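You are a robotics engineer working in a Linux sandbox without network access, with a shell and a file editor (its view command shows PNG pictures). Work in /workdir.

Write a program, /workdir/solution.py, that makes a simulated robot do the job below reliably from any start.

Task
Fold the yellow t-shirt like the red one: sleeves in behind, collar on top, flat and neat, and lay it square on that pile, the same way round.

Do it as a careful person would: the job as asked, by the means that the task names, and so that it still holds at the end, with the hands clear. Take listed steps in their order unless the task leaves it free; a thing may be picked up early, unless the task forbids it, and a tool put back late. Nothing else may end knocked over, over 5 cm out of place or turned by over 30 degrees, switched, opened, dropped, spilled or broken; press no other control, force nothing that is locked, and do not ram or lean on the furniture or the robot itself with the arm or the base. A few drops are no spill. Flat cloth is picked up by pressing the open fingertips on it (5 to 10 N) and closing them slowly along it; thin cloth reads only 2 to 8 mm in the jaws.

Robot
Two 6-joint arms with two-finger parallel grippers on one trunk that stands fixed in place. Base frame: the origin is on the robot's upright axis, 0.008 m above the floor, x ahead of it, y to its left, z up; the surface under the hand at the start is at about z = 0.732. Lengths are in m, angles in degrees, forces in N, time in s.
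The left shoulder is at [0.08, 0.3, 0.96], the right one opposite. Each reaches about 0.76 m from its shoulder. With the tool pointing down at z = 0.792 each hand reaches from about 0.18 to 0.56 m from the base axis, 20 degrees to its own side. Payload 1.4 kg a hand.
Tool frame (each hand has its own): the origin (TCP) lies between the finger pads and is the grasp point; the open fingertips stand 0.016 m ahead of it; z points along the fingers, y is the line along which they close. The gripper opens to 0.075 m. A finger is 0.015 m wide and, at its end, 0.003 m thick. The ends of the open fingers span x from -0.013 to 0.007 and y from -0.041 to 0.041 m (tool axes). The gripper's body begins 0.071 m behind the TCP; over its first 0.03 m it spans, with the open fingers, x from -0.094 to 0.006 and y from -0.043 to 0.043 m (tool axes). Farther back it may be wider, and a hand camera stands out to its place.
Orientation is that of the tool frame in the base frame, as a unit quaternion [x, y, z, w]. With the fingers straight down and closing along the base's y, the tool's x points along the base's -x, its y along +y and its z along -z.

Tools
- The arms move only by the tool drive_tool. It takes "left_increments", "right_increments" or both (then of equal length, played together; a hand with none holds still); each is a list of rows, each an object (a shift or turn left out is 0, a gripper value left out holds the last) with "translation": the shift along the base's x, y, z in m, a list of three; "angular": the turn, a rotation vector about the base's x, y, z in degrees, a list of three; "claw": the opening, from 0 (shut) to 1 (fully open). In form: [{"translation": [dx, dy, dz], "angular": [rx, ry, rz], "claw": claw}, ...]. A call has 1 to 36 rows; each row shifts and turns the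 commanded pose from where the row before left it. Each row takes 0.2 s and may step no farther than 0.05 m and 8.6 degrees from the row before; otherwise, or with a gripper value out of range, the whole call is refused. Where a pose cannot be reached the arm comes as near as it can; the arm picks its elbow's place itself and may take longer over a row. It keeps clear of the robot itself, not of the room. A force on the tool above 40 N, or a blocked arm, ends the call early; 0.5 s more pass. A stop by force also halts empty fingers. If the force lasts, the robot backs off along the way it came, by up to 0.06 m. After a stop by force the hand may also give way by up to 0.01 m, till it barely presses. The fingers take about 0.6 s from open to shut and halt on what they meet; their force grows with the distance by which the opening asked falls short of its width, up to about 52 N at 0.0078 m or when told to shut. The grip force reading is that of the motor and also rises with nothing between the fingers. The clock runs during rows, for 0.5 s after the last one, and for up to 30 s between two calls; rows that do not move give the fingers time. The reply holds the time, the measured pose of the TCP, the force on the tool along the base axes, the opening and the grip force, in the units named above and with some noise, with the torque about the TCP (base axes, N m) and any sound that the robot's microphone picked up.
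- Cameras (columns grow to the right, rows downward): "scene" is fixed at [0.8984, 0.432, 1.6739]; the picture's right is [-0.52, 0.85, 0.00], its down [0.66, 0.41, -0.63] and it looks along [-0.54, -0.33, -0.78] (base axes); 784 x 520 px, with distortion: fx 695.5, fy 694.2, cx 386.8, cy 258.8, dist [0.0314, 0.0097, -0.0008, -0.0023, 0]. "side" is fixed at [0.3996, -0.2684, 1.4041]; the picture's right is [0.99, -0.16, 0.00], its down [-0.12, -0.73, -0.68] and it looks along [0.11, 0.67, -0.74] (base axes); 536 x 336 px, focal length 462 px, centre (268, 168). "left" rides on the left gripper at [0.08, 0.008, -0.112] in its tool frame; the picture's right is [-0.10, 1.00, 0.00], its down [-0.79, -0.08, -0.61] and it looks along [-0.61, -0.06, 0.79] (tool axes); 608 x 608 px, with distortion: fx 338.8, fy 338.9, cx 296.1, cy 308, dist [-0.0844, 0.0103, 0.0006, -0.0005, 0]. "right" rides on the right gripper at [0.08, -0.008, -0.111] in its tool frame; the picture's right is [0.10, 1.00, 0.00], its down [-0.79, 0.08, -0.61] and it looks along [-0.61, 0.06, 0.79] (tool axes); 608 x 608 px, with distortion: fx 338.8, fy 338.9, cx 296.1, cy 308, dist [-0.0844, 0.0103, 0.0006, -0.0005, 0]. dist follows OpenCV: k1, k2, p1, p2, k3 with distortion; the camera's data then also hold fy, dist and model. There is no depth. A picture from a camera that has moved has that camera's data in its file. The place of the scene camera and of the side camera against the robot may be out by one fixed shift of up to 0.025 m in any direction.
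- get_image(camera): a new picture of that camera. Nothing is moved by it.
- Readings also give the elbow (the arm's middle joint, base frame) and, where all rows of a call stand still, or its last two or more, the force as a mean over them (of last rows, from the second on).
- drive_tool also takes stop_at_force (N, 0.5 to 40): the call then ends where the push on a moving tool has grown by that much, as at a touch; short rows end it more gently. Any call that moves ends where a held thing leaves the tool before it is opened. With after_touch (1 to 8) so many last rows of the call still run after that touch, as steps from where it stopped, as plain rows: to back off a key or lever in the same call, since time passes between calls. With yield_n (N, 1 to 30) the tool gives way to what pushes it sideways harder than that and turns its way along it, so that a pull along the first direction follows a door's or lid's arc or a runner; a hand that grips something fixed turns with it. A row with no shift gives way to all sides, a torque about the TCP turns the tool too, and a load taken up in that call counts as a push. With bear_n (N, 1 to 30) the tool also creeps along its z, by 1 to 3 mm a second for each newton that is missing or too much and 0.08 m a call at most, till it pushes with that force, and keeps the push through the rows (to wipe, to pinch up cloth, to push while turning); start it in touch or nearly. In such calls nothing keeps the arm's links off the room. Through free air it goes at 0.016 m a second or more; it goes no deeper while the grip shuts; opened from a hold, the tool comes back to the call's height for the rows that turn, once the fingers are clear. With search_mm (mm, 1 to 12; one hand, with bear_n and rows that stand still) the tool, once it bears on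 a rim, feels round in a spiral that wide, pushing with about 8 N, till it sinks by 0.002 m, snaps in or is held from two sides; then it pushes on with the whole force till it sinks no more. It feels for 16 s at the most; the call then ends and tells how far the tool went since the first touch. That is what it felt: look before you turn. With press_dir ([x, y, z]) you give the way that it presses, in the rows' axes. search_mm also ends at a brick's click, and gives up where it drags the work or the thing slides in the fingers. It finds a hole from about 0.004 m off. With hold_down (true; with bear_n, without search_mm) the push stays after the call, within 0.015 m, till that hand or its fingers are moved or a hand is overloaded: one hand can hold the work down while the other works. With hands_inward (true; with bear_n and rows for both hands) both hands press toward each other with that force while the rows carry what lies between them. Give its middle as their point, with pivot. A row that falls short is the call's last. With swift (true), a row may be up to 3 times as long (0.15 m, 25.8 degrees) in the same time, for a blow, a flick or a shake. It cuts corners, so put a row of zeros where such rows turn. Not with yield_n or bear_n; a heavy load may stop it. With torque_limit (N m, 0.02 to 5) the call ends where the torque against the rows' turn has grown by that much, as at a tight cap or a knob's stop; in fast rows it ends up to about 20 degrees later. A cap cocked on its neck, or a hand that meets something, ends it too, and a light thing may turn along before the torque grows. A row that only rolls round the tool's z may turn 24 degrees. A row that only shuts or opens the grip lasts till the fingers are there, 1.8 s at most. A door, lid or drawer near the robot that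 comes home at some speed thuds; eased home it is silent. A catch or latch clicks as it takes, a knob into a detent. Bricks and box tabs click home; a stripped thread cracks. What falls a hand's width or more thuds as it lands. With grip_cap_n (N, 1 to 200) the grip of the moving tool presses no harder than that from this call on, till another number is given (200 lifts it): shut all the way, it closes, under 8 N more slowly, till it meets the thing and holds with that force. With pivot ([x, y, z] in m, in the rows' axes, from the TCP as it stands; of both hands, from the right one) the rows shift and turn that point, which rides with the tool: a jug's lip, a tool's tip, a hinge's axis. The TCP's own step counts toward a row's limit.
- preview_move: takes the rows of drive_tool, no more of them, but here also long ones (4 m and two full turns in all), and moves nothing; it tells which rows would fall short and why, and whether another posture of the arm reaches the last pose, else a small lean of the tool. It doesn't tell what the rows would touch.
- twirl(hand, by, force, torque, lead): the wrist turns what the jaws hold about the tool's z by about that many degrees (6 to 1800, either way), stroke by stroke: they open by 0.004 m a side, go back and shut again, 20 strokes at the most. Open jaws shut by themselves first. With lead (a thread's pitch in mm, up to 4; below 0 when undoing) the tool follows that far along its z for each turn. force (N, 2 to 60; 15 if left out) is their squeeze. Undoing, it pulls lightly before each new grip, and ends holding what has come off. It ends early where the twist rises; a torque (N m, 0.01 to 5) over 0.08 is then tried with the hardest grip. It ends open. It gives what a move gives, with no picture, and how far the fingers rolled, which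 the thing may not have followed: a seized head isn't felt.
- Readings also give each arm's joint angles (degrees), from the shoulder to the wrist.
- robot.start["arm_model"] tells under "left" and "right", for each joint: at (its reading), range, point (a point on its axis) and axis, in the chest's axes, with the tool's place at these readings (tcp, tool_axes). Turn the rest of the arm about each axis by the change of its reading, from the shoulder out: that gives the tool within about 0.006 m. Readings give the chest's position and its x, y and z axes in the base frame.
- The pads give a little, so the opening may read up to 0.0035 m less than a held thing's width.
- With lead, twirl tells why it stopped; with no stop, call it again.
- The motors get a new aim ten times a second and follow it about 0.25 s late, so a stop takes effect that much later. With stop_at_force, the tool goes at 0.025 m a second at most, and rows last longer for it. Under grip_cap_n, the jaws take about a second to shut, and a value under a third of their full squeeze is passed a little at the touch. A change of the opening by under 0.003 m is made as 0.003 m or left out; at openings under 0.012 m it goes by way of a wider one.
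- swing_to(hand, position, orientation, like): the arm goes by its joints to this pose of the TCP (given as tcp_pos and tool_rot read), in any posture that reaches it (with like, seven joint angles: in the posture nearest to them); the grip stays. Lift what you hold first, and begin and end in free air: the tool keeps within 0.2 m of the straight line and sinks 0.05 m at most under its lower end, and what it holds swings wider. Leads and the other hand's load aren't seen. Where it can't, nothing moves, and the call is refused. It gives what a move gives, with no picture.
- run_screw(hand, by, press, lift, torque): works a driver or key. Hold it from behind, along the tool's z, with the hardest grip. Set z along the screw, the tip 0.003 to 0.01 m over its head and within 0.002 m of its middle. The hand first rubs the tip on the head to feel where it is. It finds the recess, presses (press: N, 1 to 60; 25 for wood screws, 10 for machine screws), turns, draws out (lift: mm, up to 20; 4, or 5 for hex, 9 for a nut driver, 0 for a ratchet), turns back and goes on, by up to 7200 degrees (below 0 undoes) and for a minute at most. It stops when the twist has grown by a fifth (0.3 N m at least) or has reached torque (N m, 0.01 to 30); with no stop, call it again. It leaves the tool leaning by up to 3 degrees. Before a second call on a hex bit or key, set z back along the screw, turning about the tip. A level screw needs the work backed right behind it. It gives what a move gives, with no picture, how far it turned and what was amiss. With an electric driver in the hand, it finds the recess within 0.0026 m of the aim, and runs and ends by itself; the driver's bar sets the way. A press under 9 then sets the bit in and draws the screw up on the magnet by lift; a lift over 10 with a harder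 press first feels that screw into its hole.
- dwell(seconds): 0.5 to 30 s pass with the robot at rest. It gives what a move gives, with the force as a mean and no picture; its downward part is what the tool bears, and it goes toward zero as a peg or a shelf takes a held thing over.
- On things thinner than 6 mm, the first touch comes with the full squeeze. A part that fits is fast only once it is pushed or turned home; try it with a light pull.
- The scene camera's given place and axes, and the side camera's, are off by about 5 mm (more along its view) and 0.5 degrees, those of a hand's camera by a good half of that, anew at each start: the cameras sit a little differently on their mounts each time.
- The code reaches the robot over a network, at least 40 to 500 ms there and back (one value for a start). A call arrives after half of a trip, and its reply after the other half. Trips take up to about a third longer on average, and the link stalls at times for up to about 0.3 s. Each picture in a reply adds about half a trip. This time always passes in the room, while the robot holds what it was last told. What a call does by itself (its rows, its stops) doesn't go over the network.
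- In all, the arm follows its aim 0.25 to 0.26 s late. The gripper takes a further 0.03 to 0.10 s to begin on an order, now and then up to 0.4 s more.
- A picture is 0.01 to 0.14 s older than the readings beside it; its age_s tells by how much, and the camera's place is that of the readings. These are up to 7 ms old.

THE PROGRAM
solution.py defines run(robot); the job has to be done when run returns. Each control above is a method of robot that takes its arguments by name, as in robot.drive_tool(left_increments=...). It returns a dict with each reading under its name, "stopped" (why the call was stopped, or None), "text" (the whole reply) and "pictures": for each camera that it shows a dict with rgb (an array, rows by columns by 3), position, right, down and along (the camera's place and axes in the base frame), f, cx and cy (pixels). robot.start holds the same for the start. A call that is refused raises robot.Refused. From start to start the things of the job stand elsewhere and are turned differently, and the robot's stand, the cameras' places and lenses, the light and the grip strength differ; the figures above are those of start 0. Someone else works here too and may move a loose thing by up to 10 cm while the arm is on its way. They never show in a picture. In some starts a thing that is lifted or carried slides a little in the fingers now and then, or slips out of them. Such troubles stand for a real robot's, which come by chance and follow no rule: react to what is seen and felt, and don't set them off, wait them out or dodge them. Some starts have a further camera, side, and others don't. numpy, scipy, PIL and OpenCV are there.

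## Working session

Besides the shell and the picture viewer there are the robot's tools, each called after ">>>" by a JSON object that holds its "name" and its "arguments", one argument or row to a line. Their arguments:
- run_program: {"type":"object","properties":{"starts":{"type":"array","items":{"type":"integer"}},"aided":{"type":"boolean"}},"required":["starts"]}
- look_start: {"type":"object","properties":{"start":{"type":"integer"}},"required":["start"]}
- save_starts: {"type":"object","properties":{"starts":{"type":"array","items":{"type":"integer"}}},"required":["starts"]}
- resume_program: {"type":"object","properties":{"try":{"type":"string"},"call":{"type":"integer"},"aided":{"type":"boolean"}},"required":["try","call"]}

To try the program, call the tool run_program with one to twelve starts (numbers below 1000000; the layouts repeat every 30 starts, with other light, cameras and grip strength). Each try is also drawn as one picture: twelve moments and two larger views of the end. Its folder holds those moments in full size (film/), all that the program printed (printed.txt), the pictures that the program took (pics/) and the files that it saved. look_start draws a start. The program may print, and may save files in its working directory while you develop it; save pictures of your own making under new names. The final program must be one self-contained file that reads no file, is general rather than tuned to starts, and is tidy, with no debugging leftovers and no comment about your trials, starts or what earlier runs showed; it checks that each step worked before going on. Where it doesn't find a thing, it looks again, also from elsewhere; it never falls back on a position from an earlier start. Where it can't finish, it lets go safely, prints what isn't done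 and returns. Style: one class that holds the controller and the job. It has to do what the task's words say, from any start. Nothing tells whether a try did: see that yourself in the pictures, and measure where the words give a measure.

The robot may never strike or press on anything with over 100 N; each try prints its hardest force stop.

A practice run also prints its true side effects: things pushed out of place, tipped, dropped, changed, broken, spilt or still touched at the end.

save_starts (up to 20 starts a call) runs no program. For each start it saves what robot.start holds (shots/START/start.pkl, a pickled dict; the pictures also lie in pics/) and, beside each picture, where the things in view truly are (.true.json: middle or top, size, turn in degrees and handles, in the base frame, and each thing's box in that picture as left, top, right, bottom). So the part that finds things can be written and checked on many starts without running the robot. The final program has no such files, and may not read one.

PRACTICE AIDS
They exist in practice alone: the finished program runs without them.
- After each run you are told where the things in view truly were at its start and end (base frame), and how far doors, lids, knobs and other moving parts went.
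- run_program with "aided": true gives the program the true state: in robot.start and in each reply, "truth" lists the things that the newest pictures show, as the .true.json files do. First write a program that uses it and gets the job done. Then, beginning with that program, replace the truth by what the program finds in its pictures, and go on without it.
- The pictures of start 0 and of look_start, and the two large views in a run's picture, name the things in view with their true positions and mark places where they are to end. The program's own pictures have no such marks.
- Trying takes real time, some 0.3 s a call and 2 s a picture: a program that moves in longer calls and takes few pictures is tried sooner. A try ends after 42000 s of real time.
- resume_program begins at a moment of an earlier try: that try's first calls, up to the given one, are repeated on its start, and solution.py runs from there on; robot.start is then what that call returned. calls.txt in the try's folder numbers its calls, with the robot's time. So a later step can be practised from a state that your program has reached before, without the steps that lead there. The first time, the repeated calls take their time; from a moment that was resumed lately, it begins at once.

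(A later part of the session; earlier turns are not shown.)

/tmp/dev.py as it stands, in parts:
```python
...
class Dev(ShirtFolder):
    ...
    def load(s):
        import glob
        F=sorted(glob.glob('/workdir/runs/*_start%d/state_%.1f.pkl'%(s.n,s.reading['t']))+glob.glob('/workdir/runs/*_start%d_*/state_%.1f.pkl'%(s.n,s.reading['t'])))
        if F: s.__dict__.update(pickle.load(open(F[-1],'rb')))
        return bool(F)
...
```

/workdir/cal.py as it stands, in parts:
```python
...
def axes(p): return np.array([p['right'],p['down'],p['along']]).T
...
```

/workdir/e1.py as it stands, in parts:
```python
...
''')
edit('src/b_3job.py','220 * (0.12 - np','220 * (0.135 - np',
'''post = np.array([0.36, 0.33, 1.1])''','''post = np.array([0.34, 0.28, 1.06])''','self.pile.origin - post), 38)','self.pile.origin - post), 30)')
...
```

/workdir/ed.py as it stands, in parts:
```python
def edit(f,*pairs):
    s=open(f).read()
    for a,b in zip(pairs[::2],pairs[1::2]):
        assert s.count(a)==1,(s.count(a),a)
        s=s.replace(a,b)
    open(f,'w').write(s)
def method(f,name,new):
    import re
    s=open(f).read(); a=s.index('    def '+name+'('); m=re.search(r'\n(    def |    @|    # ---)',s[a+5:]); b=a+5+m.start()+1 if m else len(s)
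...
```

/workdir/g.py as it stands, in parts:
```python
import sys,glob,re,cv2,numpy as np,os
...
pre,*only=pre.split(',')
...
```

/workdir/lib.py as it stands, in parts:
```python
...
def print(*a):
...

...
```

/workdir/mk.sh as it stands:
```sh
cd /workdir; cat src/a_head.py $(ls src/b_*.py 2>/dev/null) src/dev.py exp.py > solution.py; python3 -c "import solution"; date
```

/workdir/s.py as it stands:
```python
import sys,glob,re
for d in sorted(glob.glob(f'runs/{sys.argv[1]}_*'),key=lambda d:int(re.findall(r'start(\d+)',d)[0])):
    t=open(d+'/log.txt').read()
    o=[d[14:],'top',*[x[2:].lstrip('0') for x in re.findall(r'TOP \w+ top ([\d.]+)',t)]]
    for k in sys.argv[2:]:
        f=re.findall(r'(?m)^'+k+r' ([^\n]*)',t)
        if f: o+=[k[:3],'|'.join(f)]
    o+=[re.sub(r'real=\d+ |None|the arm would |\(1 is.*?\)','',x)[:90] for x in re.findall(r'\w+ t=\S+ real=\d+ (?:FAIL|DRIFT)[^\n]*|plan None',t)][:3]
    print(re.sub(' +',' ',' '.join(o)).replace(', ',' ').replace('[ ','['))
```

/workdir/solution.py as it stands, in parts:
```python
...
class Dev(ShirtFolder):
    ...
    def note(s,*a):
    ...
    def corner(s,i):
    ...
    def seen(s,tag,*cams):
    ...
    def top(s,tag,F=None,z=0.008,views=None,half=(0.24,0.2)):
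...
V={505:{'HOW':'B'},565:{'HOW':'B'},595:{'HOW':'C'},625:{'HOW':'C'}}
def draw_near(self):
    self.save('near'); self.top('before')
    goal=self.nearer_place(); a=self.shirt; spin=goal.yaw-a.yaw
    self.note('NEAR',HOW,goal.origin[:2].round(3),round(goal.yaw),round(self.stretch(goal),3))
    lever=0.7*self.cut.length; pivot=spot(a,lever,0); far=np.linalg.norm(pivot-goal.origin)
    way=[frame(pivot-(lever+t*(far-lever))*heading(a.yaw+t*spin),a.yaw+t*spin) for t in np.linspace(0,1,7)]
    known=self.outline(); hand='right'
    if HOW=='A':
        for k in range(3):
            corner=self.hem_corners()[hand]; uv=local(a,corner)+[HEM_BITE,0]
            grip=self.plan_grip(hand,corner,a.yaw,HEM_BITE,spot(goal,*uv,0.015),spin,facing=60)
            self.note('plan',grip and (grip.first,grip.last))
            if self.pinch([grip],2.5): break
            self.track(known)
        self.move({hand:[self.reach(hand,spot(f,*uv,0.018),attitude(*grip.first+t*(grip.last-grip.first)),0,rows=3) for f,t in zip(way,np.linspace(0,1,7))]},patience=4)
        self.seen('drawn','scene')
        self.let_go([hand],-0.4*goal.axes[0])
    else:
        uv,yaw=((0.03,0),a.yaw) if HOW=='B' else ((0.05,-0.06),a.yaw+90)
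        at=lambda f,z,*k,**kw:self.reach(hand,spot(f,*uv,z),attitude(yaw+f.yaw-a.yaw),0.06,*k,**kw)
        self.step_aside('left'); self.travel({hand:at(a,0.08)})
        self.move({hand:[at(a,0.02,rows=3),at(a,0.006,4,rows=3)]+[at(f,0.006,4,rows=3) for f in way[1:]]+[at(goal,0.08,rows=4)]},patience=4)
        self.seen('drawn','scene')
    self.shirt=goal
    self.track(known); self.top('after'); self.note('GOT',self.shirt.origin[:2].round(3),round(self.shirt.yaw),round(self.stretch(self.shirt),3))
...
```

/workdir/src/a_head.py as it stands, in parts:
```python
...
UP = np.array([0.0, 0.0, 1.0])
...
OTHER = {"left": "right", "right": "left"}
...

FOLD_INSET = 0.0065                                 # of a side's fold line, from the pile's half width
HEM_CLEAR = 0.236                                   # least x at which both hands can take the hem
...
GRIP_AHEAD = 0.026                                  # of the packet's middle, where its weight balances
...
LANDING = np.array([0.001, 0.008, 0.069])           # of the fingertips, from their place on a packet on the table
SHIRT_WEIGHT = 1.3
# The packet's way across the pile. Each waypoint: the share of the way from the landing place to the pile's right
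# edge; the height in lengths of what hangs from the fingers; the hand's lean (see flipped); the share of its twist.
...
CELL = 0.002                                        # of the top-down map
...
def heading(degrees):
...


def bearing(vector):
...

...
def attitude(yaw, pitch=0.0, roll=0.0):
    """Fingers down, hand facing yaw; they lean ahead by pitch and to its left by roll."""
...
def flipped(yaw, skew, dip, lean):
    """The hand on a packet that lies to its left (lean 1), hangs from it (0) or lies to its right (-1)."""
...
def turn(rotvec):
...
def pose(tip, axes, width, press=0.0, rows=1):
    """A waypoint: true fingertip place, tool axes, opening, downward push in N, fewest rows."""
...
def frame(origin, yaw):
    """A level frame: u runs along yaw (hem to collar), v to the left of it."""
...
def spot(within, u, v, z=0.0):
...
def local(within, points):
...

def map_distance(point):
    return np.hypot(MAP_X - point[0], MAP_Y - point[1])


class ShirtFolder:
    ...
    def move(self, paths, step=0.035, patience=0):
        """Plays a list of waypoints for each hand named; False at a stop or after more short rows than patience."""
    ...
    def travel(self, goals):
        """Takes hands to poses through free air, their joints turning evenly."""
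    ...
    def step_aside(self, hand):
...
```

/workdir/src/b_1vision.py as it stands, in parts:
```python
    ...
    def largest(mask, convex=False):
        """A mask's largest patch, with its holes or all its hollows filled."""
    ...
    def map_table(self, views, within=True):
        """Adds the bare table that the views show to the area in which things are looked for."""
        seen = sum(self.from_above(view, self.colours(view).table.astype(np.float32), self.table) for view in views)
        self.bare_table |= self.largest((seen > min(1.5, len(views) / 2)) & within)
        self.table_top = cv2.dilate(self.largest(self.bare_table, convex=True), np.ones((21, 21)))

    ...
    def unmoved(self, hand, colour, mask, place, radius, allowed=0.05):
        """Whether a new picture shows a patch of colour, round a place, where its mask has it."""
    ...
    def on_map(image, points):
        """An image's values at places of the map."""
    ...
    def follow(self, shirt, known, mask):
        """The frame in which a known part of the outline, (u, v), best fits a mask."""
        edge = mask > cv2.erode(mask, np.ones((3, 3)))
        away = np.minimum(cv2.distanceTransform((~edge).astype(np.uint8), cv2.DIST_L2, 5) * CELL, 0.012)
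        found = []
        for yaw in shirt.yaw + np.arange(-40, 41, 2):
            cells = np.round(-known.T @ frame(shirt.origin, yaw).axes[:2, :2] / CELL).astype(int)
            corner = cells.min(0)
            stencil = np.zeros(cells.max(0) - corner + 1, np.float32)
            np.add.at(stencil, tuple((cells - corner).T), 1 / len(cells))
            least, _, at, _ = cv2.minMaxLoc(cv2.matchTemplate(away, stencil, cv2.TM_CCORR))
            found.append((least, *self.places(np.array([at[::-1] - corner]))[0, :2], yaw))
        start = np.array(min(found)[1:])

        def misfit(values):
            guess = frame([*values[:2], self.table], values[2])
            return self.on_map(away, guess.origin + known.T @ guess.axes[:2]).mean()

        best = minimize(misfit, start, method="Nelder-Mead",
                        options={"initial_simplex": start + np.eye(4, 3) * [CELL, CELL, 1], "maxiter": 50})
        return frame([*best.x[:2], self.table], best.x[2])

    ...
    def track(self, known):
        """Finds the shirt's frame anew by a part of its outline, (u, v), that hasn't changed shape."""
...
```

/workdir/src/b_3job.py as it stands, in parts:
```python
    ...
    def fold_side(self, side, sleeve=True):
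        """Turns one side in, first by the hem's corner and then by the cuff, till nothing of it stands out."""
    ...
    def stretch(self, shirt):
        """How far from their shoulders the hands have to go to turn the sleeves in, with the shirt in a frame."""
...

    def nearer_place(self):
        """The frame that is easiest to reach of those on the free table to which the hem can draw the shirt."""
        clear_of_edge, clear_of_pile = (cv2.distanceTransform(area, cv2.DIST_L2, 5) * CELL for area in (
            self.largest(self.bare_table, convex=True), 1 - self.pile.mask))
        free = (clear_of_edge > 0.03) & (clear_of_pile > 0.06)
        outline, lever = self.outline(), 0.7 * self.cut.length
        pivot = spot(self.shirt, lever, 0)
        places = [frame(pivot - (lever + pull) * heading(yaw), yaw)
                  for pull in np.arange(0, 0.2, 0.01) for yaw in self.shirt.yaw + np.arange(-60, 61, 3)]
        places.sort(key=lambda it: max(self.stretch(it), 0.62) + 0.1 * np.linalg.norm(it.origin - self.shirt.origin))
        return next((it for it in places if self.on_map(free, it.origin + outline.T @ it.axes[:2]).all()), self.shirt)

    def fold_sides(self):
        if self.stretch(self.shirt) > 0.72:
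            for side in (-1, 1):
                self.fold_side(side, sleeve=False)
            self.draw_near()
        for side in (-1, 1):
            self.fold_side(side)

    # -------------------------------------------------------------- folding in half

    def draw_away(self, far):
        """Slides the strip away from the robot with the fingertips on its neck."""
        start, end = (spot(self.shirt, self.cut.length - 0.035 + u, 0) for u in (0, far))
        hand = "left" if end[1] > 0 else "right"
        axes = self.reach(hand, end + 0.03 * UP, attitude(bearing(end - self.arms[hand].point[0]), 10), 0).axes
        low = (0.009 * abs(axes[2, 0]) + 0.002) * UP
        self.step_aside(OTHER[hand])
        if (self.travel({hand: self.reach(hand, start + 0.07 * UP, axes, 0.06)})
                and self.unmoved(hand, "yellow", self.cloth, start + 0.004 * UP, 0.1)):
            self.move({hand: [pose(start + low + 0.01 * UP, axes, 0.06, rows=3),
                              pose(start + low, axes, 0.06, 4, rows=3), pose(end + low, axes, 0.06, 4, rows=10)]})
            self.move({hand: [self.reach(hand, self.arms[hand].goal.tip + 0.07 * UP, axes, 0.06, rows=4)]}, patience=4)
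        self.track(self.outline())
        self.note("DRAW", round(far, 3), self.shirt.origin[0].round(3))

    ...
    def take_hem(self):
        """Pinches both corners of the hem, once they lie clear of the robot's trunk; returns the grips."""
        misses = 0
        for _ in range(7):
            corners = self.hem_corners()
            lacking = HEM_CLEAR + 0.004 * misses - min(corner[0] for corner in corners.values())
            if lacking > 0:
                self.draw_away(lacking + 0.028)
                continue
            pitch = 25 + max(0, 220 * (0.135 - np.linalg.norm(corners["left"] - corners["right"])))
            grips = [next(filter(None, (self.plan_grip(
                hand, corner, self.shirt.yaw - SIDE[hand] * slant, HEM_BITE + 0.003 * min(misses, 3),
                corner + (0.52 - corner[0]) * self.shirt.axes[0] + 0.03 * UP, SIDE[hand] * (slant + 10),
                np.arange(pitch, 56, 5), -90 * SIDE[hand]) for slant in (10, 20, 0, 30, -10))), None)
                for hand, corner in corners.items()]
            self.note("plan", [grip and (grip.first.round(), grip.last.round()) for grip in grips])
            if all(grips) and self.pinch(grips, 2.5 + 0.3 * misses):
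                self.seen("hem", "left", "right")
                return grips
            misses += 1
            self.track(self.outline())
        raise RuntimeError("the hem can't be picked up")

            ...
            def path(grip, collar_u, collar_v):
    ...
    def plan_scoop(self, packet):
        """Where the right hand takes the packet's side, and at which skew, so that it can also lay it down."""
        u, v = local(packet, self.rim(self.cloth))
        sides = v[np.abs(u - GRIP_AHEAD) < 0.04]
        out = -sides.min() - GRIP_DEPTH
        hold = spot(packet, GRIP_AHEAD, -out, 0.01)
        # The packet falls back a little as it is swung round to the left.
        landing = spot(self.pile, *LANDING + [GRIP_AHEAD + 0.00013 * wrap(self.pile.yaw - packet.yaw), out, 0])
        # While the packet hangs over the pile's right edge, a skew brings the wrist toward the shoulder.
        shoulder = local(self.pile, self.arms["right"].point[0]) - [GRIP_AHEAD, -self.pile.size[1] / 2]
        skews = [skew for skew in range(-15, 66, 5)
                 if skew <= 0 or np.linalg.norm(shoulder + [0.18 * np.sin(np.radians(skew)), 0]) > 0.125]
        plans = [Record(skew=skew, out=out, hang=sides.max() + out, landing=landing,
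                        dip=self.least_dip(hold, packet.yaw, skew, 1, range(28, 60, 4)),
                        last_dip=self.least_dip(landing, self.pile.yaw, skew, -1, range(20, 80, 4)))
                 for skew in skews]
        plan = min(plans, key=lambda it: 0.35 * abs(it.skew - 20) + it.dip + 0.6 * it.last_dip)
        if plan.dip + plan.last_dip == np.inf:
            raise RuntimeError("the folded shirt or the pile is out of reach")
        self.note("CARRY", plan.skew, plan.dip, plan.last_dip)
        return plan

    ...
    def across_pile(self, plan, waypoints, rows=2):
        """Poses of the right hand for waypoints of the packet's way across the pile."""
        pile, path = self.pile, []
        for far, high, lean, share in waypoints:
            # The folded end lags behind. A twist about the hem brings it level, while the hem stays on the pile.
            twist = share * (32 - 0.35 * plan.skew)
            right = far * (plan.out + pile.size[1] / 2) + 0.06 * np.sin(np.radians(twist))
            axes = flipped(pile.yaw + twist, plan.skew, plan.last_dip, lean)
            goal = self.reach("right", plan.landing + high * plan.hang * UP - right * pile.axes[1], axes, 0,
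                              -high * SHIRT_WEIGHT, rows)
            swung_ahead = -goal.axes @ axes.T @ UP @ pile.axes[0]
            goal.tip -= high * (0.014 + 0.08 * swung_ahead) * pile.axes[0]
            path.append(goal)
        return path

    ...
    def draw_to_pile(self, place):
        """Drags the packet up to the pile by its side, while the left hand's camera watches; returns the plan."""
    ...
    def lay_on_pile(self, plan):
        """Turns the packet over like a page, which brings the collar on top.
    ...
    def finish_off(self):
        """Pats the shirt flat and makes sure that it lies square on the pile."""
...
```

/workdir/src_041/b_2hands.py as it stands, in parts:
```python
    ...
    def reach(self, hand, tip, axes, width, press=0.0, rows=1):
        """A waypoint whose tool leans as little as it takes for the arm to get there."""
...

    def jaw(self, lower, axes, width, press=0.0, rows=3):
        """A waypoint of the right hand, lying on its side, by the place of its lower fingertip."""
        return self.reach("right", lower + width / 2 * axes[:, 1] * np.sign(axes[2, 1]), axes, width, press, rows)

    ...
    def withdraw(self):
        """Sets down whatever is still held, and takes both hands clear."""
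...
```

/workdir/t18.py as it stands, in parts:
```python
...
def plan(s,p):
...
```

View /workdir/pics/m.png

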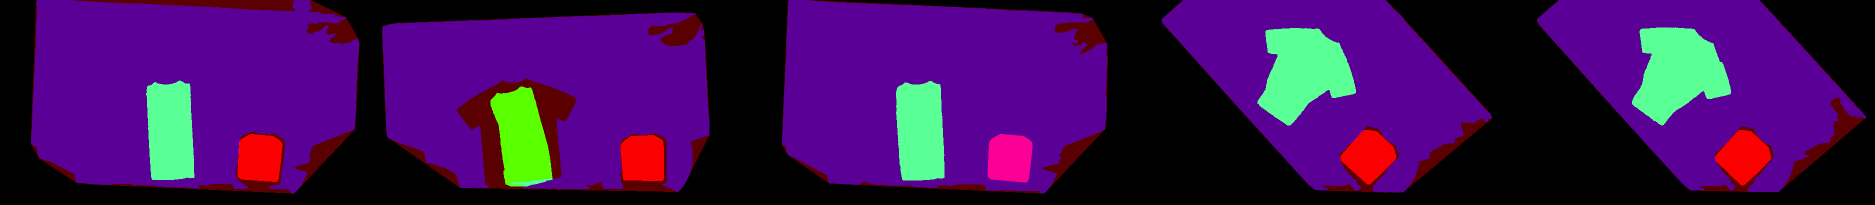

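```bash
cd /workdir && python3 - <<'E'
from ed import *
edit('src/a_head.py','''def map_distance(point):''','''def clearance(mask):
    """How far each cell of a map mask lies inside it."""
    return cv2.distanceTransform(mask.astype(np.uint8), cv2.DIST_L2, 5) * CELL


def map_distance(point):''',
'''FOLD_INSET = 0.0065 ''','''FULL_STRETCH = 0.72                                 # how far a hand can work from its arm's first joint
FOLD_INSET = 0.0065 ''')
edit('src/b_1vision.py',
'''cv2.dilate(self.largest(self.bare_table, convex=True), np.ones((21, 21)))''','''self.largest(self.bare_table, convex=True)''',
'''np.minimum(cv2.distanceTransform((~edge).astype(np.uint8), cv2.DIST_L2, 5) * CELL, 0.012)''','''np.minimum(clearance(~edge), 0.012)''')
edit('src/b_2hands.py','''    def jaw(self''','''    def slide(self, hand, places, axes, spin=0):
        """Slides the shirt with the open fingertips pressed on it, through places, the hand turning by spin."""
        low = (0.009 * abs(axes[2, 0]) + 0.002) * UP
        way = [self.reach(hand, place + low, turn(np.radians(angle) * UP) @ axes, 0.06, 4, rows=3)
               for place, angle in zip(places, np.linspace(0, spin, len(places)))]
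        self.step_aside(OTHER[hand])
        if (self.travel({hand: self.reach(hand, places[0] + 0.07 * UP, axes, 0.06)})
                and self.unmoved(hand, "yellow", self.cloth, places[0] + 0.004 * UP, 0.1)):
            self.move({hand: [pose(way[0].tip + 0.01 * UP, way[0].axes, 0.06, rows=3)] + way})
            at = self.arms[hand].goal
            self.move({hand: [self.reach(hand, at.tip + 0.07 * UP, at.axes, 0.06, rows=4)]}, patience=4)
        self.track(self.outline())

    def jaw(self''')
f='src/b_3job.py'
method(f,'draw_away','''
    def draw_away(self, far):
        """Slides the strip away from the robot by its neck."""
        places = [spot(self.shirt, self.cut.length - 0.035 + u, 0) for u in np.linspace(0, far, 5)]
        hand = "left" if places[-1][1] > 0 else "right"
        outward = attitude(bearing(places[-1] - self.arms[hand].point[0]), 10)
        self.slide(hand, places, self.reach(hand, places[-1] + 0.03 * UP, outward, 0).axes)
        self.note("DRAW", round(far, 3), self.shirt.origin[0].round(3))
''')
method(f,'nearer_place','''
    def draw_near(self):
        """Slides the shirt by its hem to where it is easiest to reach on the free table; it swivels on its chest."""
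        outline, yaw, lever = self.outline(), self.shirt.yaw, 0.7 * self.cut.length
        chest = spot(self.shirt, lever, 0)
        free = (clearance(self.table_top) > 0.04) & (clearance(1 - self.pile.mask) > 0.06)

        def drawn(pull, spin):
            return frame(chest - (lever + pull) * heading(yaw + spin), yaw + spin)

        def cost(by):
            shirt = drawn(*by)
            blocked = 1 - self.on_map(free, shirt.origin + outline.T @ shirt.axes[:2]).mean()
            way = np.linalg.norm(shirt.origin - self.shirt.origin)
            return max(self.stretch(shirt), FULL_STRETCH - 0.1) + 0.1 * way + 5 * blocked

        pull, spin = min(product(np.arange(0, 0.2, 0.01), range(-39, 40, 3)), key=cost)
        places = [spot(drawn(share * pull, share * spin), 0.03, 0, 0.003) for share in np.linspace(0, 1, 7)]
        self.note("NEAR", drawn(pull, spin).origin[:2].round(3), round(yaw + spin))
        self.slide("left" if spin < 0 else "right", places, attitude(yaw), spin)
        self.note("GOT", self.shirt.origin[:2].round(3), round(self.shirt.yaw), round(self.stretch(self.shirt), 3))
        self.top("after")
''')
method(f,'fold_sides','''
    def fold_sides(self):
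        """Turns both sides in. Where a sleeve is out of reach, the hem is narrowed and the shirt drawn near first."""
        for _ in range(3):
            if self.stretch(self.shirt) < FULL_STRETCH:
                break
            for side in (-1, 1):
                self.fold_side(side, sleeve=False)
            self.draw_near()
        for side in (-1, 1):
            self.fold_side(side)
''')
edit(f,'''            lacking = HEM_CLEAR + 0.004 * misses - min(corner[0] for corner in corners.values())
''','''            both = np.array(list(corners.values()))
            from_edge = self.on_map(clearance(self.table_top), both).min()
            lacking = max(HEM_CLEAR - both[:, 0].min(), 0.016 - from_edge) + 0.004 * misses
''','''once they lie clear of the robot's trunk; returns the grips.''','''once they lie clear of the trunk and the table's edge; returns the grips.''',
'''> 0.125]''','''> ROOM]''',
'''        self.note("CARRY"''','''        plan.last_dip = min(plan.last_dip, MOST_DIP)
        self.note("CARRY"''',
'''swung_ahead = -goal.axes @ axes.T @ UP @ pile.axes[0]''','''swung_ahead = max(CLIP, -goal.axes @ axes.T @ UP @ pile.axes[0])''')
E
cat > exp.py <<'E'
SHOW=("app","apex")
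BASE={'ROOM':0.125,'MOST_DIP':40,'CLIP':0}
B={'ROOM':0.1,'MOST_DIP':36}
C={'ROOM':0.125,'MOST_DIP':24}
V={505:B,565:B,595:B,625:C,655:C,2005:C}
def carry(s,path):
    if len(path)==5 and s.n in(205,565,655):
        ShirtFolder.carry(s,path[:3]); s.seen('apex','scene','left'); path=path[3:]
    r=ShirtFolder.carry(s,path)
    if s.n in(205,565,655): s.seen('app','scene','left')
    return r
Dev.carry=carry
def resumed(c):
    c.lay_on_pile(c.draw_to_pile(c.place)); c.finish_off(); c.withdraw()
E
sh mk.sh; python3 - <<'E'
from solution import *
P=frame([0.282,-0.273,0],-44); s=local(P,np.array([.06,-.3,0]))-[GRIP_AHEAD,-.087]
print([(k,np.linalg.norm(s+[0.18*np.sin(np.radians(k)),0]).round(3).item()) for k in range(10,50,5)])
E
```

```text
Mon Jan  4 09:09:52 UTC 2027
[(10, 0.161), (15, 0.148), (20, 0.136), (25, 0.126), (30, 0.116), (35, 0.108), (40, 0.101), (45, 0.095)]
```

>>> {"name": "run_program", "arguments": {
  "starts": [25,205,355,505,565,595,625,655,2005],
  "aided": true
}}

```text
start 25: the program ran to its end; ended at 232 s after 142 calls; force stops 0; side effects: none; picture: runs/049_start25/film.png
truly, at the start (base frame, m): yellow t-shirt middle [0.625, -0.015, 0.737], its own corners (two of the hem, then the upper outer ends) [[0.371, -0.016, 0.737], [0.548, 0.228, 0.737], [0.842, 0.111, 0.738], [0.571, -0.261, 0.738]], the middle of its top edge [0.77, -0.121, 0.736], 100% lying open; folded red t-shirt middle [0.282, -0.273, 0.765], turned -134.0 degrees; folded white t-shirt middle [0.291, -0.273, 0.745], turned -137.0 degrees
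truly, at the end (base frame, m): yellow t-shirt middle [0.27, -0.288, 0.786], its own corners (two of the hem, then the upper outer ends) [[0.367, -0.303, 0.785], [0.269, -0.386, 0.753], [0.263, -0.308, 0.784], [0.261, -0.326, 0.795]], the middle of its top edge [0.347, -0.351, 0.775], 29% lying open; folded red t-shirt middle [0.282, -0.272, 0.765], turned -134.0 degrees; folded white t-shirt middle [0.291, -0.273, 0.745], turned -137.0 degrees; lint roller middle [0.404, -0.639, 0.76], turned -138.0 degrees
Not done: the shirt doesn't lie neatly folded on the pile (the shirt on the pile hasn't the size of the others).

start 205: the program ran to its end; ended at 271 s after 151 calls; force stops 0; side effects: none; picture: runs/049_start205/film.png
truly, at the start (base frame, m): yellow t-shirt middle [0.625, -0.015, 0.733], its own corners (two of the hem, then the upper outer ends) [[0.371, -0.016, 0.733], [0.548, 0.227, 0.733], [0.842, 0.111, 0.734], [0.571, -0.261, 0.734]], the middle of its top edge [0.77, -0.121, 0.732], 100% lying open; folded red t-shirt middle [0.282, -0.273, 0.761], turned -134.0 degrees; folded white t-shirt middle [0.291, -0.273, 0.741], turned -137.0 degrees
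truly, at the end (base frame, m): yellow t-shirt middle [0.275, -0.267, 0.785], its own corners (two of the hem, then the upper outer ends) [[0.345, -0.299, 0.773], [0.28, -0.343, 0.773], [0.261, -0.307, 0.783], [0.268, -0.294, 0.788]], the middle of its top edge [0.343, -0.34, 0.773], 28% lying open; folded red t-shirt middle [0.282, -0.272, 0.761], turned -134.0 degrees; folded white t-shirt middle [0.291, -0.273, 0.741], turned -137.0 degrees; lint roller middle [0.403, -0.639, 0.756], turned -138.0 degrees

start 355: the program ran to its end; ended at 258 s after 153 calls; force stops 0; side effects: none; picture: runs/049_start355/film.png
truly, at the start (base frame, m): yellow t-shirt middle [0.625, -0.015, 0.736], its own corners (two of the hem, then the upper outer ends) [[0.371, -0.016, 0.736], [0.548, 0.227, 0.737], [0.842, 0.111, 0.737], [0.571, -0.261, 0.737]], the middle of its top edge [0.77, -0.121, 0.736], 100% lying open; folded red t-shirt middle [0.282, -0.273, 0.765], turned -134.0 degrees; folded white t-shirt middle [0.291, -0.273, 0.744], turned -137.0 degrees
truly, at the end (base frame, m): yellow t-shirt middle [0.278, -0.259, 0.787], its own corners (two of the hem, then the upper outer ends) [[0.376, -0.291, 0.779], [0.309, -0.322, 0.784], [0.247, -0.268, 0.78], [0.269, -0.296, 0.785]], the middle of its top edge [0.352, -0.33, 0.776], 30% lying open; folded red t-shirt middle [0.282, -0.272, 0.765], turned -134.0 degrees; folded white t-shirt middle [0.291, -0.273, 0.744], turned -137.0 degrees; lint roller middle [0.403, -0.639, 0.76], turned -138.0 degrees

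start 505: the program ran to its end; ended at 238 s after 142 calls; force stops 0; side effects: none; picture: runs/049_start505/film.png
truly, at the start (base frame, m): yellow t-shirt middle [0.625, -0.015, 0.733], its own corners (two of the hem, then the upper outer ends) [[0.371, -0.016, 0.733], [0.548, 0.227, 0.734], [0.842, 0.111, 0.734], [0.571, -0.261, 0.734]], the middle of its top edge [0.77, -0.121, 0.733], 100% lying open; folded red t-shirt middle [0.282, -0.273, 0.762], turned -134.0 degrees; folded white t-shirt middle [0.291, -0.273, 0.741], turned -137.0 degrees
truly, at the end (base frame, m): yellow t-shirt middle [0.27, -0.269, 0.786], its own corners (two of the hem, then the upper outer ends) [[0.368, -0.299, 0.773], [0.319, -0.3, 0.773], [0.316, -0.255, 0.786], [0.253, -0.312, 0.79]], the middle of its top edge [0.338, -0.346, 0.773], 27% lying open; folded red t-shirt middle [0.282, -0.272, 0.762], turned -134.0 degrees; folded white t-shirt middle [0.291, -0.273, 0.741], turned -137.0 degrees; lint roller middle [0.403, -0.639, 0.757], turned -138.0 degrees

start 565: the program ran to its end; ended at 244 s after 151 calls; force stops 0; side effects: none; picture: runs/049_start565/film.png
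truly, at the start (base frame, m): yellow t-shirt middle [0.625, -0.015, 0.738], its own corners (two of the hem, then the upper outer ends) [[0.371, -0.016, 0.738], [0.548, 0.227, 0.738], [0.842, 0.111, 0.739], [0.571, -0.261, 0.739]], the middle of its top edge [0.77, -0.121, 0.738], 100% lying open; folded red t-shirt middle [0.282, -0.273, 0.766], turned -134.0 degrees; folded white t-shirt middle [0.291, -0.273, 0.746], turned -137.0 degrees
truly, at the end (base frame, m): yellow t-shirt middle [0.279, -0.263, 0.789], its own corners (two of the hem, then the upper outer ends) [[0.379, -0.279, 0.784], [0.261, -0.357, 0.778], [0.317, -0.237, 0.785], [0.27, -0.307, 0.795]], the middle of its top edge [0.36, -0.332, 0.778], 29% lying open; folded red t-shirt middle [0.282, -0.272, 0.766], turned -134.0 degrees; folded white t-shirt middle [0.291, -0.273, 0.746], turned -137.0 degrees; lint roller middle [0.403, -0.639, 0.762], turned -138.0 degrees

start 595: the program ran to its end; ended at 240 s after 142 calls; force stops 0; side effects: none; picture: runs/049_start595/film.png
truly, at the start (base frame, m): yellow t-shirt middle [0.625, -0.015, 0.737], its own corners (two of the hem, then the upper outer ends) [[0.371, -0.016, 0.736], [0.548, 0.227, 0.737], [0.842, 0.111, 0.738], [0.571, -0.261, 0.738]], the middle of its top edge [0.77, -0.121, 0.736], 100% lying open; folded red t-shirt middle [0.282, -0.273, 0.765], turned -134.0 degrees; folded white t-shirt middle [0.291, -0.273, 0.744], turned -137.0 degrees
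truly, at the end (base frame, m): yellow t-shirt middle [0.273, -0.26, 0.789], its own corners (two of the hem, then the upper outer ends) [[0.359, -0.307, 0.78], [0.303, -0.31, 0.777], [0.316, -0.255, 0.787], [0.263, -0.292, 0.797]], the middle of its top edge [0.345, -0.335, 0.777], 27% lying open; folded red t-shirt middle [0.282, -0.272, 0.765], turned -134.0 degrees; folded white t-shirt middle [0.291, -0.273, 0.744], turned -137.0 degrees; lint roller middle [0.403, -0.639, 0.76], turned -138.0 degrees

start 625: the program ran to its end; ended at 247 s after 142 calls; force stops 0; side effects: none; picture: runs/049_start625/film.png
truly, at the start (base frame, m): yellow t-shirt middle [0.625, -0.015, 0.737], its own corners (two of the hem, then the upper outer ends) [[0.371, -0.016, 0.736], [0.548, 0.227, 0.737], [0.842, 0.111, 0.737], [0.571, -0.261, 0.737]], the middle of its top edge [0.77, -0.121, 0.736], 100% lying open; folded red t-shirt middle [0.282, -0.273, 0.765], turned -134.0 degrees; folded white t-shirt middle [0.291, -0.273, 0.744], turned -137.0 degrees
truly, at the end (base frame, m): yellow t-shirt middle [0.275, -0.264, 0.789], its own corners (two of the hem, then the upper outer ends) [[0.381, -0.294, 0.78], [0.274, -0.335, 0.777], [0.318, -0.248, 0.785], [0.255, -0.313, 0.795]], the middle of its top edge [0.348, -0.335, 0.777], 27% lying open; folded red t-shirt middle [0.282, -0.272, 0.765], turned -134.0 degrees; folded white t-shirt middle [0.29, -0.273, 0.744], turned -136.0 degrees; lint roller middle [0.403, -0.639, 0.76], turned -138.0 degrees

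start 655: the program ran to its end; ended at 293 s after 153 calls; force stops 0; side effects: none; picture: runs/049_start655/film.png
truly, at the start (base frame, m): yellow t-shirt middle [0.625, -0.015, 0.734], its own corners (two of the hem, then the upper outer ends) [[0.371, -0.016, 0.734], [0.548, 0.228, 0.735], [0.842, 0.111, 0.735], [0.571, -0.261, 0.735]], the middle of its top edge [0.77, -0.121, 0.734], 100% lying open; folded red t-shirt middle [0.282, -0.273, 0.763], turned -134.0 degrees; folded white t-shirt middle [0.291, -0.273, 0.742], turned -137.0 degrees
truly, at the end (base frame, m): yellow t-shirt middle [0.272, -0.271, 0.788], its own corners (two of the hem, then the upper outer ends) [[0.371, -0.295, 0.779], [0.304, -0.295, 0.774], [0.321, -0.258, 0.784], [0.266, -0.302, 0.796]], the middle of its top edge [0.353, -0.34, 0.774], 28% lying open; folded red t-shirt middle [0.282, -0.272, 0.763], turned -134.0 degrees; folded white t-shirt middle [0.291, -0.273, 0.742], turned -137.0 degrees; lint roller middle [0.404, -0.639, 0.758], turned -138.0 degrees

start 2005: the program ran to its end; ended at 262 s after 142 calls; force stops 0; side effects: none; picture: runs/049_start2005/film.png
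truly, at the start (base frame, m): yellow t-shirt middle [0.625, -0.015, 0.734], its own corners (two of the hem, then the upper outer ends) [[0.371, -0.016, 0.734], [0.548, 0.227, 0.734], [0.842, 0.111, 0.735], [0.571, -0.261, 0.735]], the middle of its top edge [0.77, -0.121, 0.733], 100% lying open; folded red t-shirt middle [0.282, -0.273, 0.762], turned -134.0 degrees; folded white t-shirt middle [0.291, -0.273, 0.742], turned -137.0 degrees
truly, at the end (base frame, m): yellow t-shirt middle [0.271, -0.27, 0.785], its own corners (two of the hem, then the upper outer ends) [[0.358, -0.316, 0.777], [0.254, -0.373, 0.778], [0.304, -0.266, 0.78], [0.26, -0.321, 0.791]], the middle of its top edge [0.344, -0.34, 0.775], 28% lying open; folded red t-shirt middle [0.282, -0.272, 0.762], turned -134.0 degrees; folded white t-shirt middle [0.291, -0.273, 0.742], turned -137.0 degrees; lint roller middle [0.403, -0.639, 0.757], turned -138.0 degrees
```

```bash
cd /workdir && python3 s.py 049 GOT PINCH PACKET CARRY END GAP; python3 g.py 049 9 260 'T*sleeve*:-1' 'T*packet*:-1' 'T*end*:-1'; cp pics/m.png pics/m1.png; python3 g.py 049,205,565,655 8 200 '*ap*scene*' '*ap*left*'
```

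```text
25 top 28 25 38 37 121 92 GOT [0.32 0.009] -10 0.649 PIN 2.9|2.2|1.9|1.3|2.9 2.6 PAC [200 190] 1.8 CAR 20 28 40 END [24 -12] -16 [183 221] [-88 105 -120 91]|[9 -18] 4 [193 209] [-84 109 -121 90] GAP 103 66|132 20|132 21
205 top 30 30 34 40 108 79 GOT [0.32 -0.018] -5 0.657 PIN 3.2|2.9|2.5|1.1|1.4 2.7 PAC [203 199] -5.1 CAR 20 28 40 END [0 0] -5 [202 182] [-106 99 -97 93]|[-1 -4] -2 [204 185] [-104 99 -99 90] GAP 111 52|79 20|78 15
355 top 27 23 31 33 91 75 GOT [0.323 0.007] -10 0.652 PIN 2.9|3.6|1.8|3.1|1.0|2.6 3.4 PAC [203 192] 0.7 CAR 20 28 40 END [2 8] -7 [202 200] [-106 98 -98 104]|[-1 1] -1 [206 201] [-106 101 -100 101] GAP 99 63|69 38|73 35
505 top 28 28 25 44 100 79 GOT [0.311 -0.021] -5 0.646 PIN 2.8|3.2|1.8|1.8|2.4 2.8 PAC [198 187] -2.6 CAR 25 28 36 END [4 -8] 1 [184 186] [-90 97 -99 85]|[4 -8] -5 [206 180] [-104 102 -101 80] GAP 65 73|48 87|49 85
565 top 28 27 35 38 95 76 GOT [0.332 0.007] -11 0.663 PIN 2.4|2.6|1.9|1.7|1.5 2.7 PAC [204 203] 2.2 CAR 20 28 36 END [2 2] 10 [204 199] [-100 112 -95 106]|[5 1] 5 [204 197] [-102 111 -95 101] GAP 101 72|140 84|141 84
595 top 29 31 38 41 125 90 GOT [0.319 -0.019] -3 0.649 PIN 2.2|3.0|1.0|2.0|3.7 4.0 PAC [196 184] 0.1 CAR 25 28 36 END [-1 0] -7 [208 183] [-111 97 -97 91]|[-4 -4] -1 [209 184] [-110 99 -97 87] GAP 57 61|54 67|56 65
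625 top 29 29 32 37 98 77 GOT [0.32 -0.017] -4 0.652 PIN 2.1|2.4|2.8|1.8|1.8 3.2 PAC [198 180] 0.6 CAR 20 28 24 END [5 -4] 9 [189 189] [-102 103 -90 96]|[0 1] 2 [205 185] [-101 104 -91 94] GAP 75 73|111 90|114 91
655 top 28 30 34 43 99 82 GOT [0.324 -0.009] -7 0.655 PIN 2.3|2.6|1.3|1.7|2.0 1.7 PAC [201 190] -1.2 CAR 20 28 24 END [4 -10] 6 [195 187] [-101 107 -98 86]|[5 -8] 7 [193 183] [-100 107 -96 85] GAP 77 66|63 72|67 71 let_go t=178.8 DRIFT travel t=182.7 DRIFT
2005 top 28 28 38 37 89 77 GOT [0.316 -0.014] -4 0.646 PIN 4.6|2.3|1.9|1.9|2.3 3.4 PAC [200 180] -0.3 CAR 20 28 24 END [-1 -10] -1 [198 182] [-101 97 -102 80]|[-2 -14] 1 [198 183] [-100 98 -105 78] GAP 42 62|115 71|118 71
```

View /workdir/pics/m1.png

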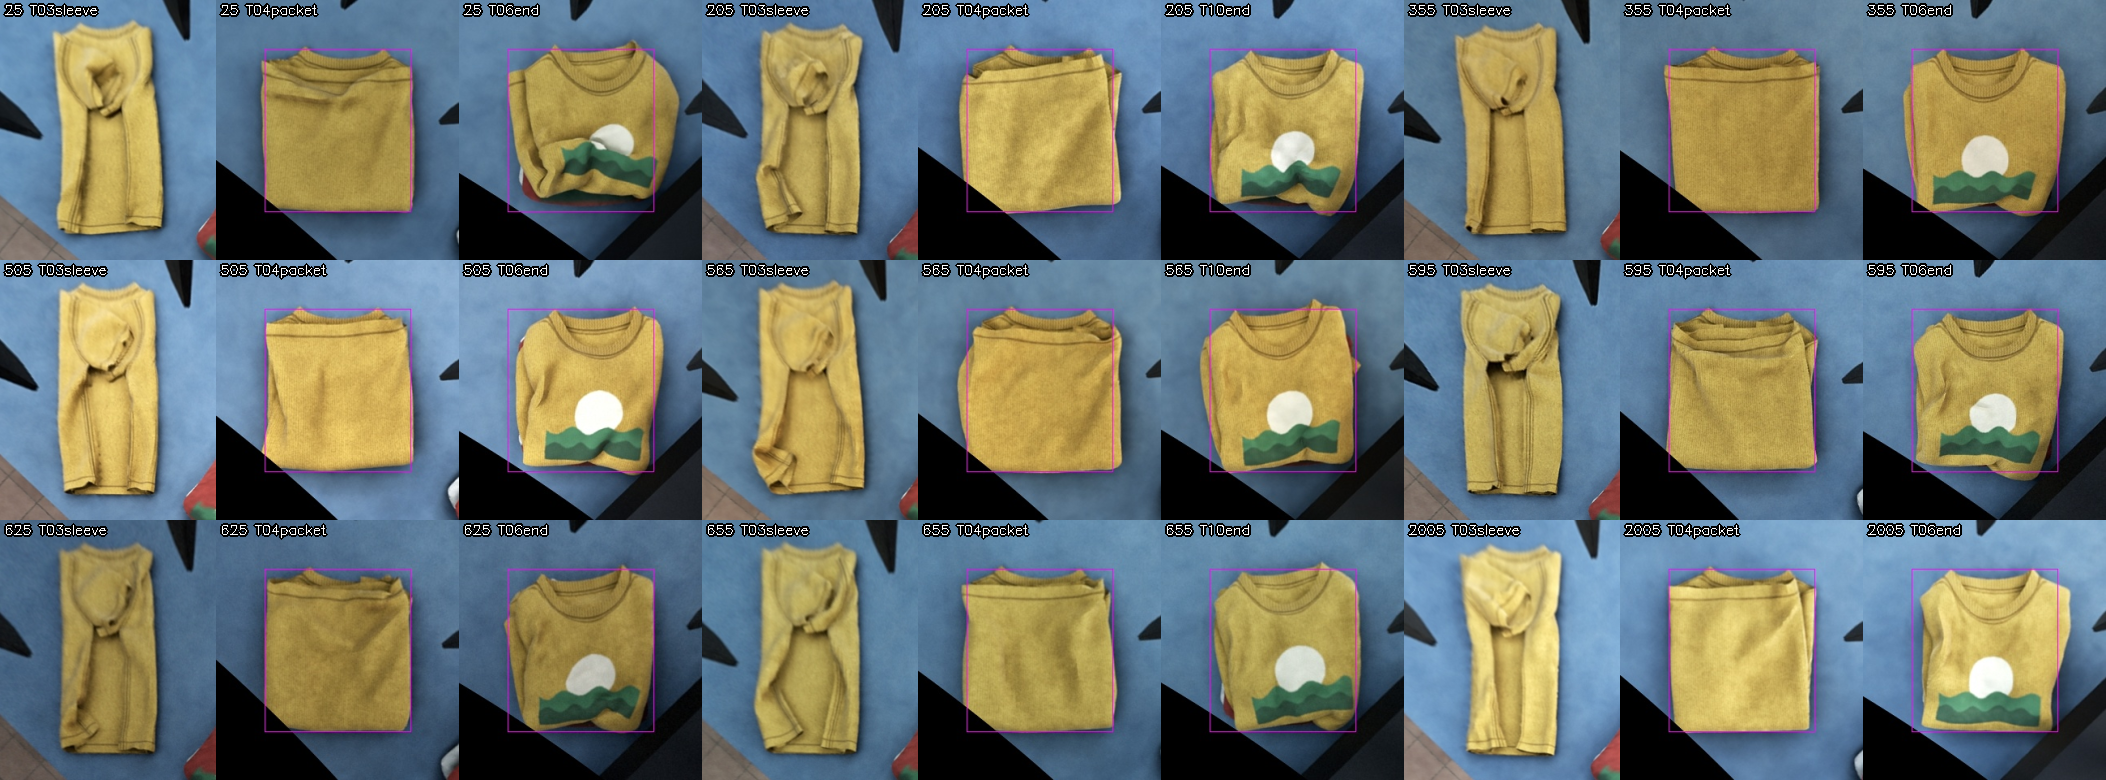

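```bash
cd /workdir && python3 - <<'E'
import glob,cv2,numpy as np,json
rows=[]
for n in (205,565,655):
    j=json.load(open(f'shots/{n}/pics/000_scene.json')); p=(np.array([0.28,-0.27,0.82])-j['position'])@np.array([j['right'],j['down'],j['along']]).T
    x,y=(p[:2]/p[2]*j['f']+[j['cx'],j['cy']]).astype(int); r=[]
    for f in sorted(glob.glob(f'runs/049_start{n}/*ap*scene*')):
        im=np.pad(cv2.imread(f),((150,150),(150,150),(0,0))); r.append(cv2.resize(im[y+20:y+300,x+10:x+290],(380,380),interpolation=cv2.INTER_CUBIC))
    f=sorted(glob.glob(f'runs/049_start{n}/*apex*left*'))[0]; r.append(cv2.resize(cv2.imread(f)[::-1,::-1][200:520,150:470],(380,380)))
    rows.append(np.hstack(r))
cv2.imwrite('pics/m.png',np.vstack(rows))
E
```

```text
(no output)
```

View /workdir/pics/m.png

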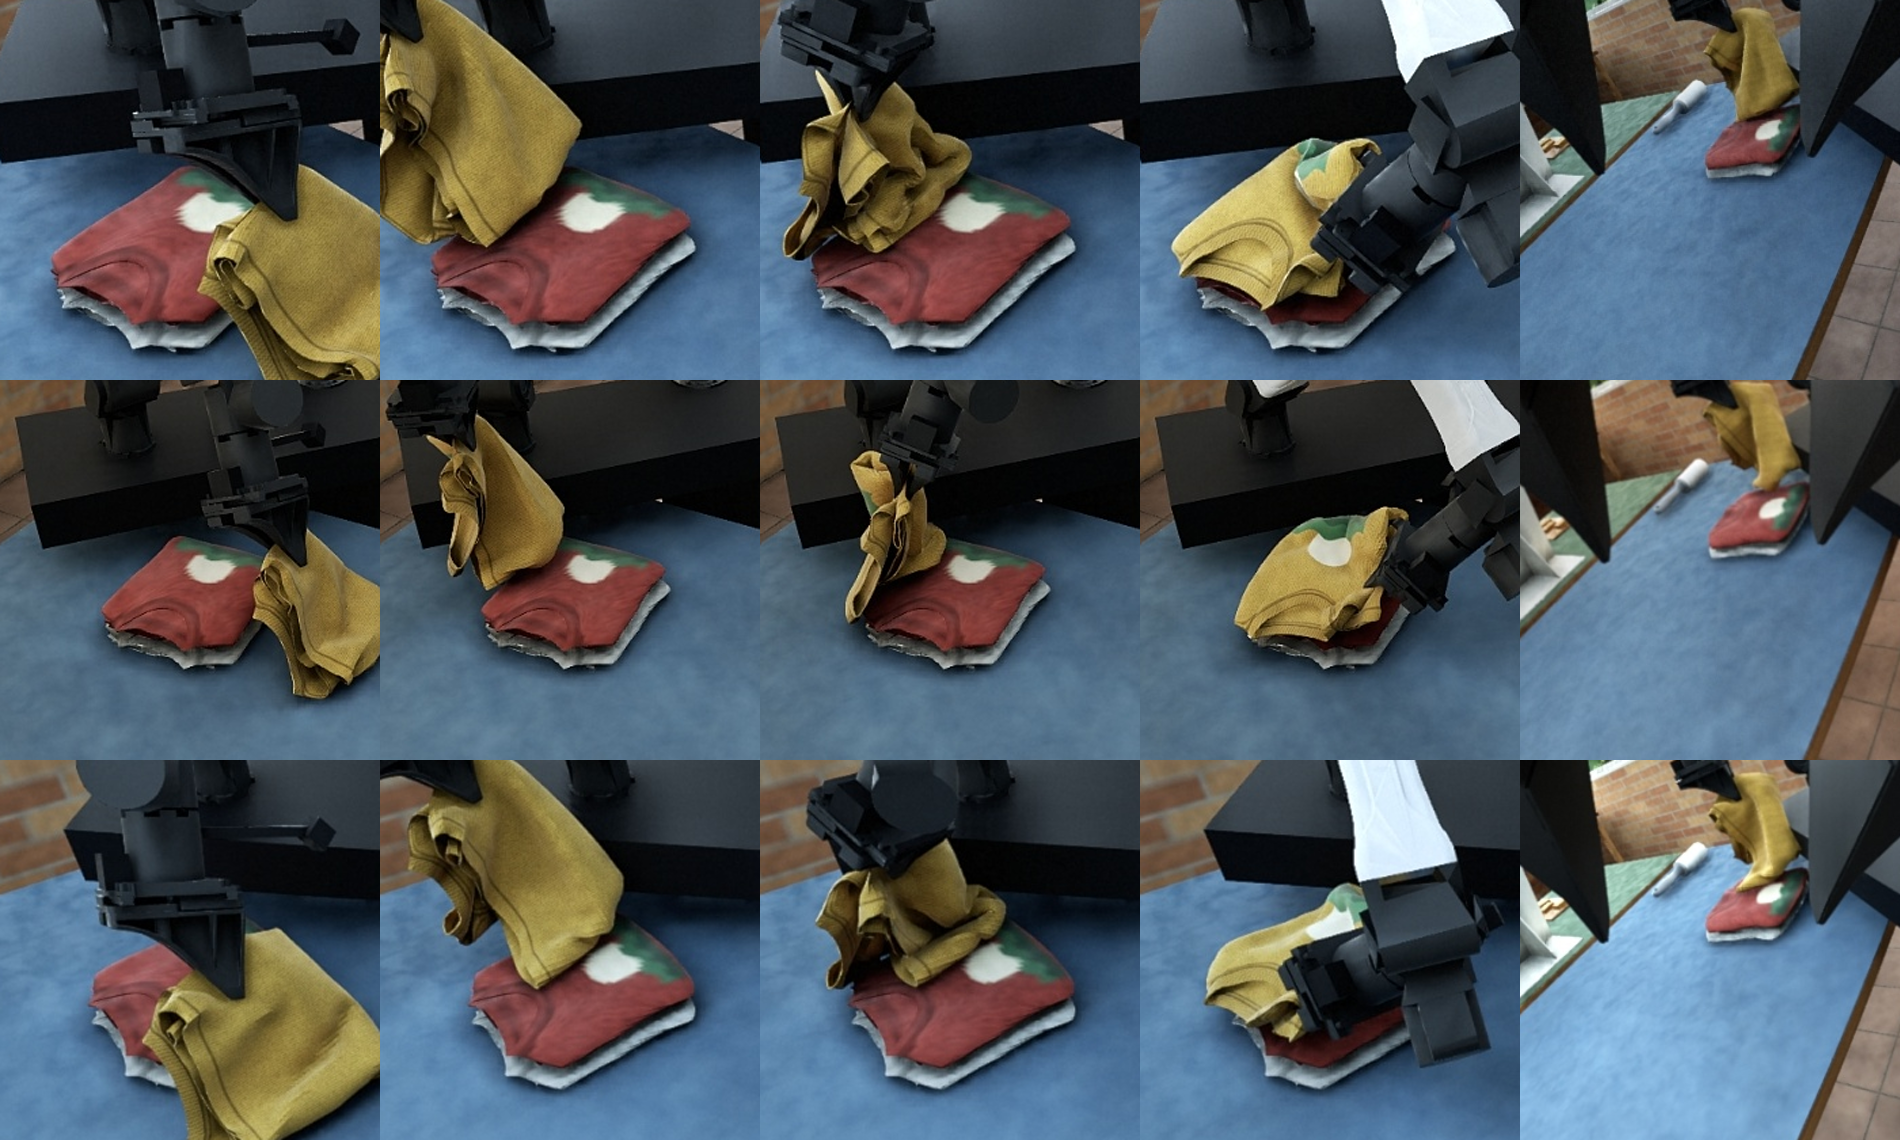

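```bash
cd /workdir && python3 - <<'E'
from ed import *
edit('src/b_3job.py','> ROOM]','> 0.12]',
'''        plan.last_dip = min(plan.last_dip, MOST_DIP)
''','',
'''flipped(pile.yaw + twist, plan.skew, plan.last_dip, lean)''','''flipped(pile.yaw + twist, plan.skew, min(plan.last_dip, LAYING_DIP), lean)''',
'max(CLIP, ','max(0, ')
edit('src/a_head.py','''SHIRT_WEIGHT = 1.3
''','''LAYING_DIP = 24                                     # steeper fingers crease the packet as they lay it down
SHIRT_WEIGHT = 1.3
''')
E
cat > exp.py <<'E'
SHOW=()
BASE={}
V={}
def resumed(c):
    c.lay_on_pile(c.draw_to_pile(c.place)); c.finish_off(); c.withdraw()
E
python3 final.py; sh mk.sh
```

```text
unused field yellow
undefined set()
1099 lines
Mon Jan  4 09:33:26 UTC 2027
```

>>> {"name": "save_starts", "arguments": {
  "starts": [30,31,32,33,34,35,36,37,38,39,40,41,42,43,44,45,46,47,48,49]
}}

```text
shots/30: start.pkl, pics/000_scene.true.json, pics/000_right.true.json, pics/000_left.true.json, pics/000_side.true.json
shots/31: start.pkl, pics/000_scene.true.json, pics/000_right.true.json, pics/000_left.true.json, pics/000_side.true.json
shots/32: start.pkl, pics/000_scene.true.json, pics/000_right.true.json, pics/000_left.true.json, pics/000_side.true.json
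shots/33: start.pkl, pics/000_scene.true.json, pics/000_right.true.json, pics/000_left.true.json, pics/000_side.true.json
shots/34: start.pkl, pics/000_scene.true.json, pics/000_right.true.json, pics/000_left.true.json, pics/000_side.true.json
shots/35: start.pkl, pics/000_scene.true.json, pics/000_right.true.json, pics/000_left.true.json, pics/000_side.true.json
shots/36: start.pkl, pics/000_scene.true.json, pics/000_right.true.json, pics/000_left.true.json, pics/000_side.true.json
shots/37: start.pkl, pics/000_scene.true.json, pics/000_right.true.json, pics/000_left.true.json, pics/000_side.true.json
shots/38: start.pkl, pics/000_scene.true.json, pics/000_right.true.json, pics/000_left.true.json, pics/000_side.true.json
shots/39: start.pkl, pics/000_scene.true.json, pics/000_right.true.json, pics/000_left.true.json, pics/000_side.true.json
shots/40: start.pkl, pics/000_scene.true.json, pics/000_right.true.json, pics/000_left.true.json, pics/000_side.true.json
shots/41: start.pkl, pics/000_scene.true.json, pics/000_right.true.json, pics/000_left.true.json, pics/000_side.true.json
shots/42: start.pkl, pics/000_scene.true.json, pics/000_right.true.json, pics/000_left.true.json, pics/000_side.true.json
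shots/43: start.pkl, pics/000_scene.true.json, pics/000_right.true.json, pics/000_left.true.json, pics/000_side.true.json
shots/44: start.pkl, pics/000_scene.true.json, pics/000_right.true.json, pics/000_left.true.json, pics/000_side.true.json
shots/45: start.pkl, pics/000_scene.true.json, pics/000_right.true.json, pics/000_left.true.json, pics/000_side.true.json
shots/46: start.pkl, pics/000_scene.true.json, pics/000_right.true.json, pics/000_left.true.json, pics/000_side.true.json
shots/47: start.pkl, pics/000_scene.true.json, pics/000_right.true.json, pics/000_left.true.json, pics/000_side.true.json
shots/48: start.pkl, pics/000_scene.true.json, pics/000_right.true.json, pics/000_left.true.json, pics/000_side.true.json
shots/49: start.pkl, pics/000_scene.true.json, pics/000_right.true.json, pics/000_left.true.json, pics/000_side.true.json
```

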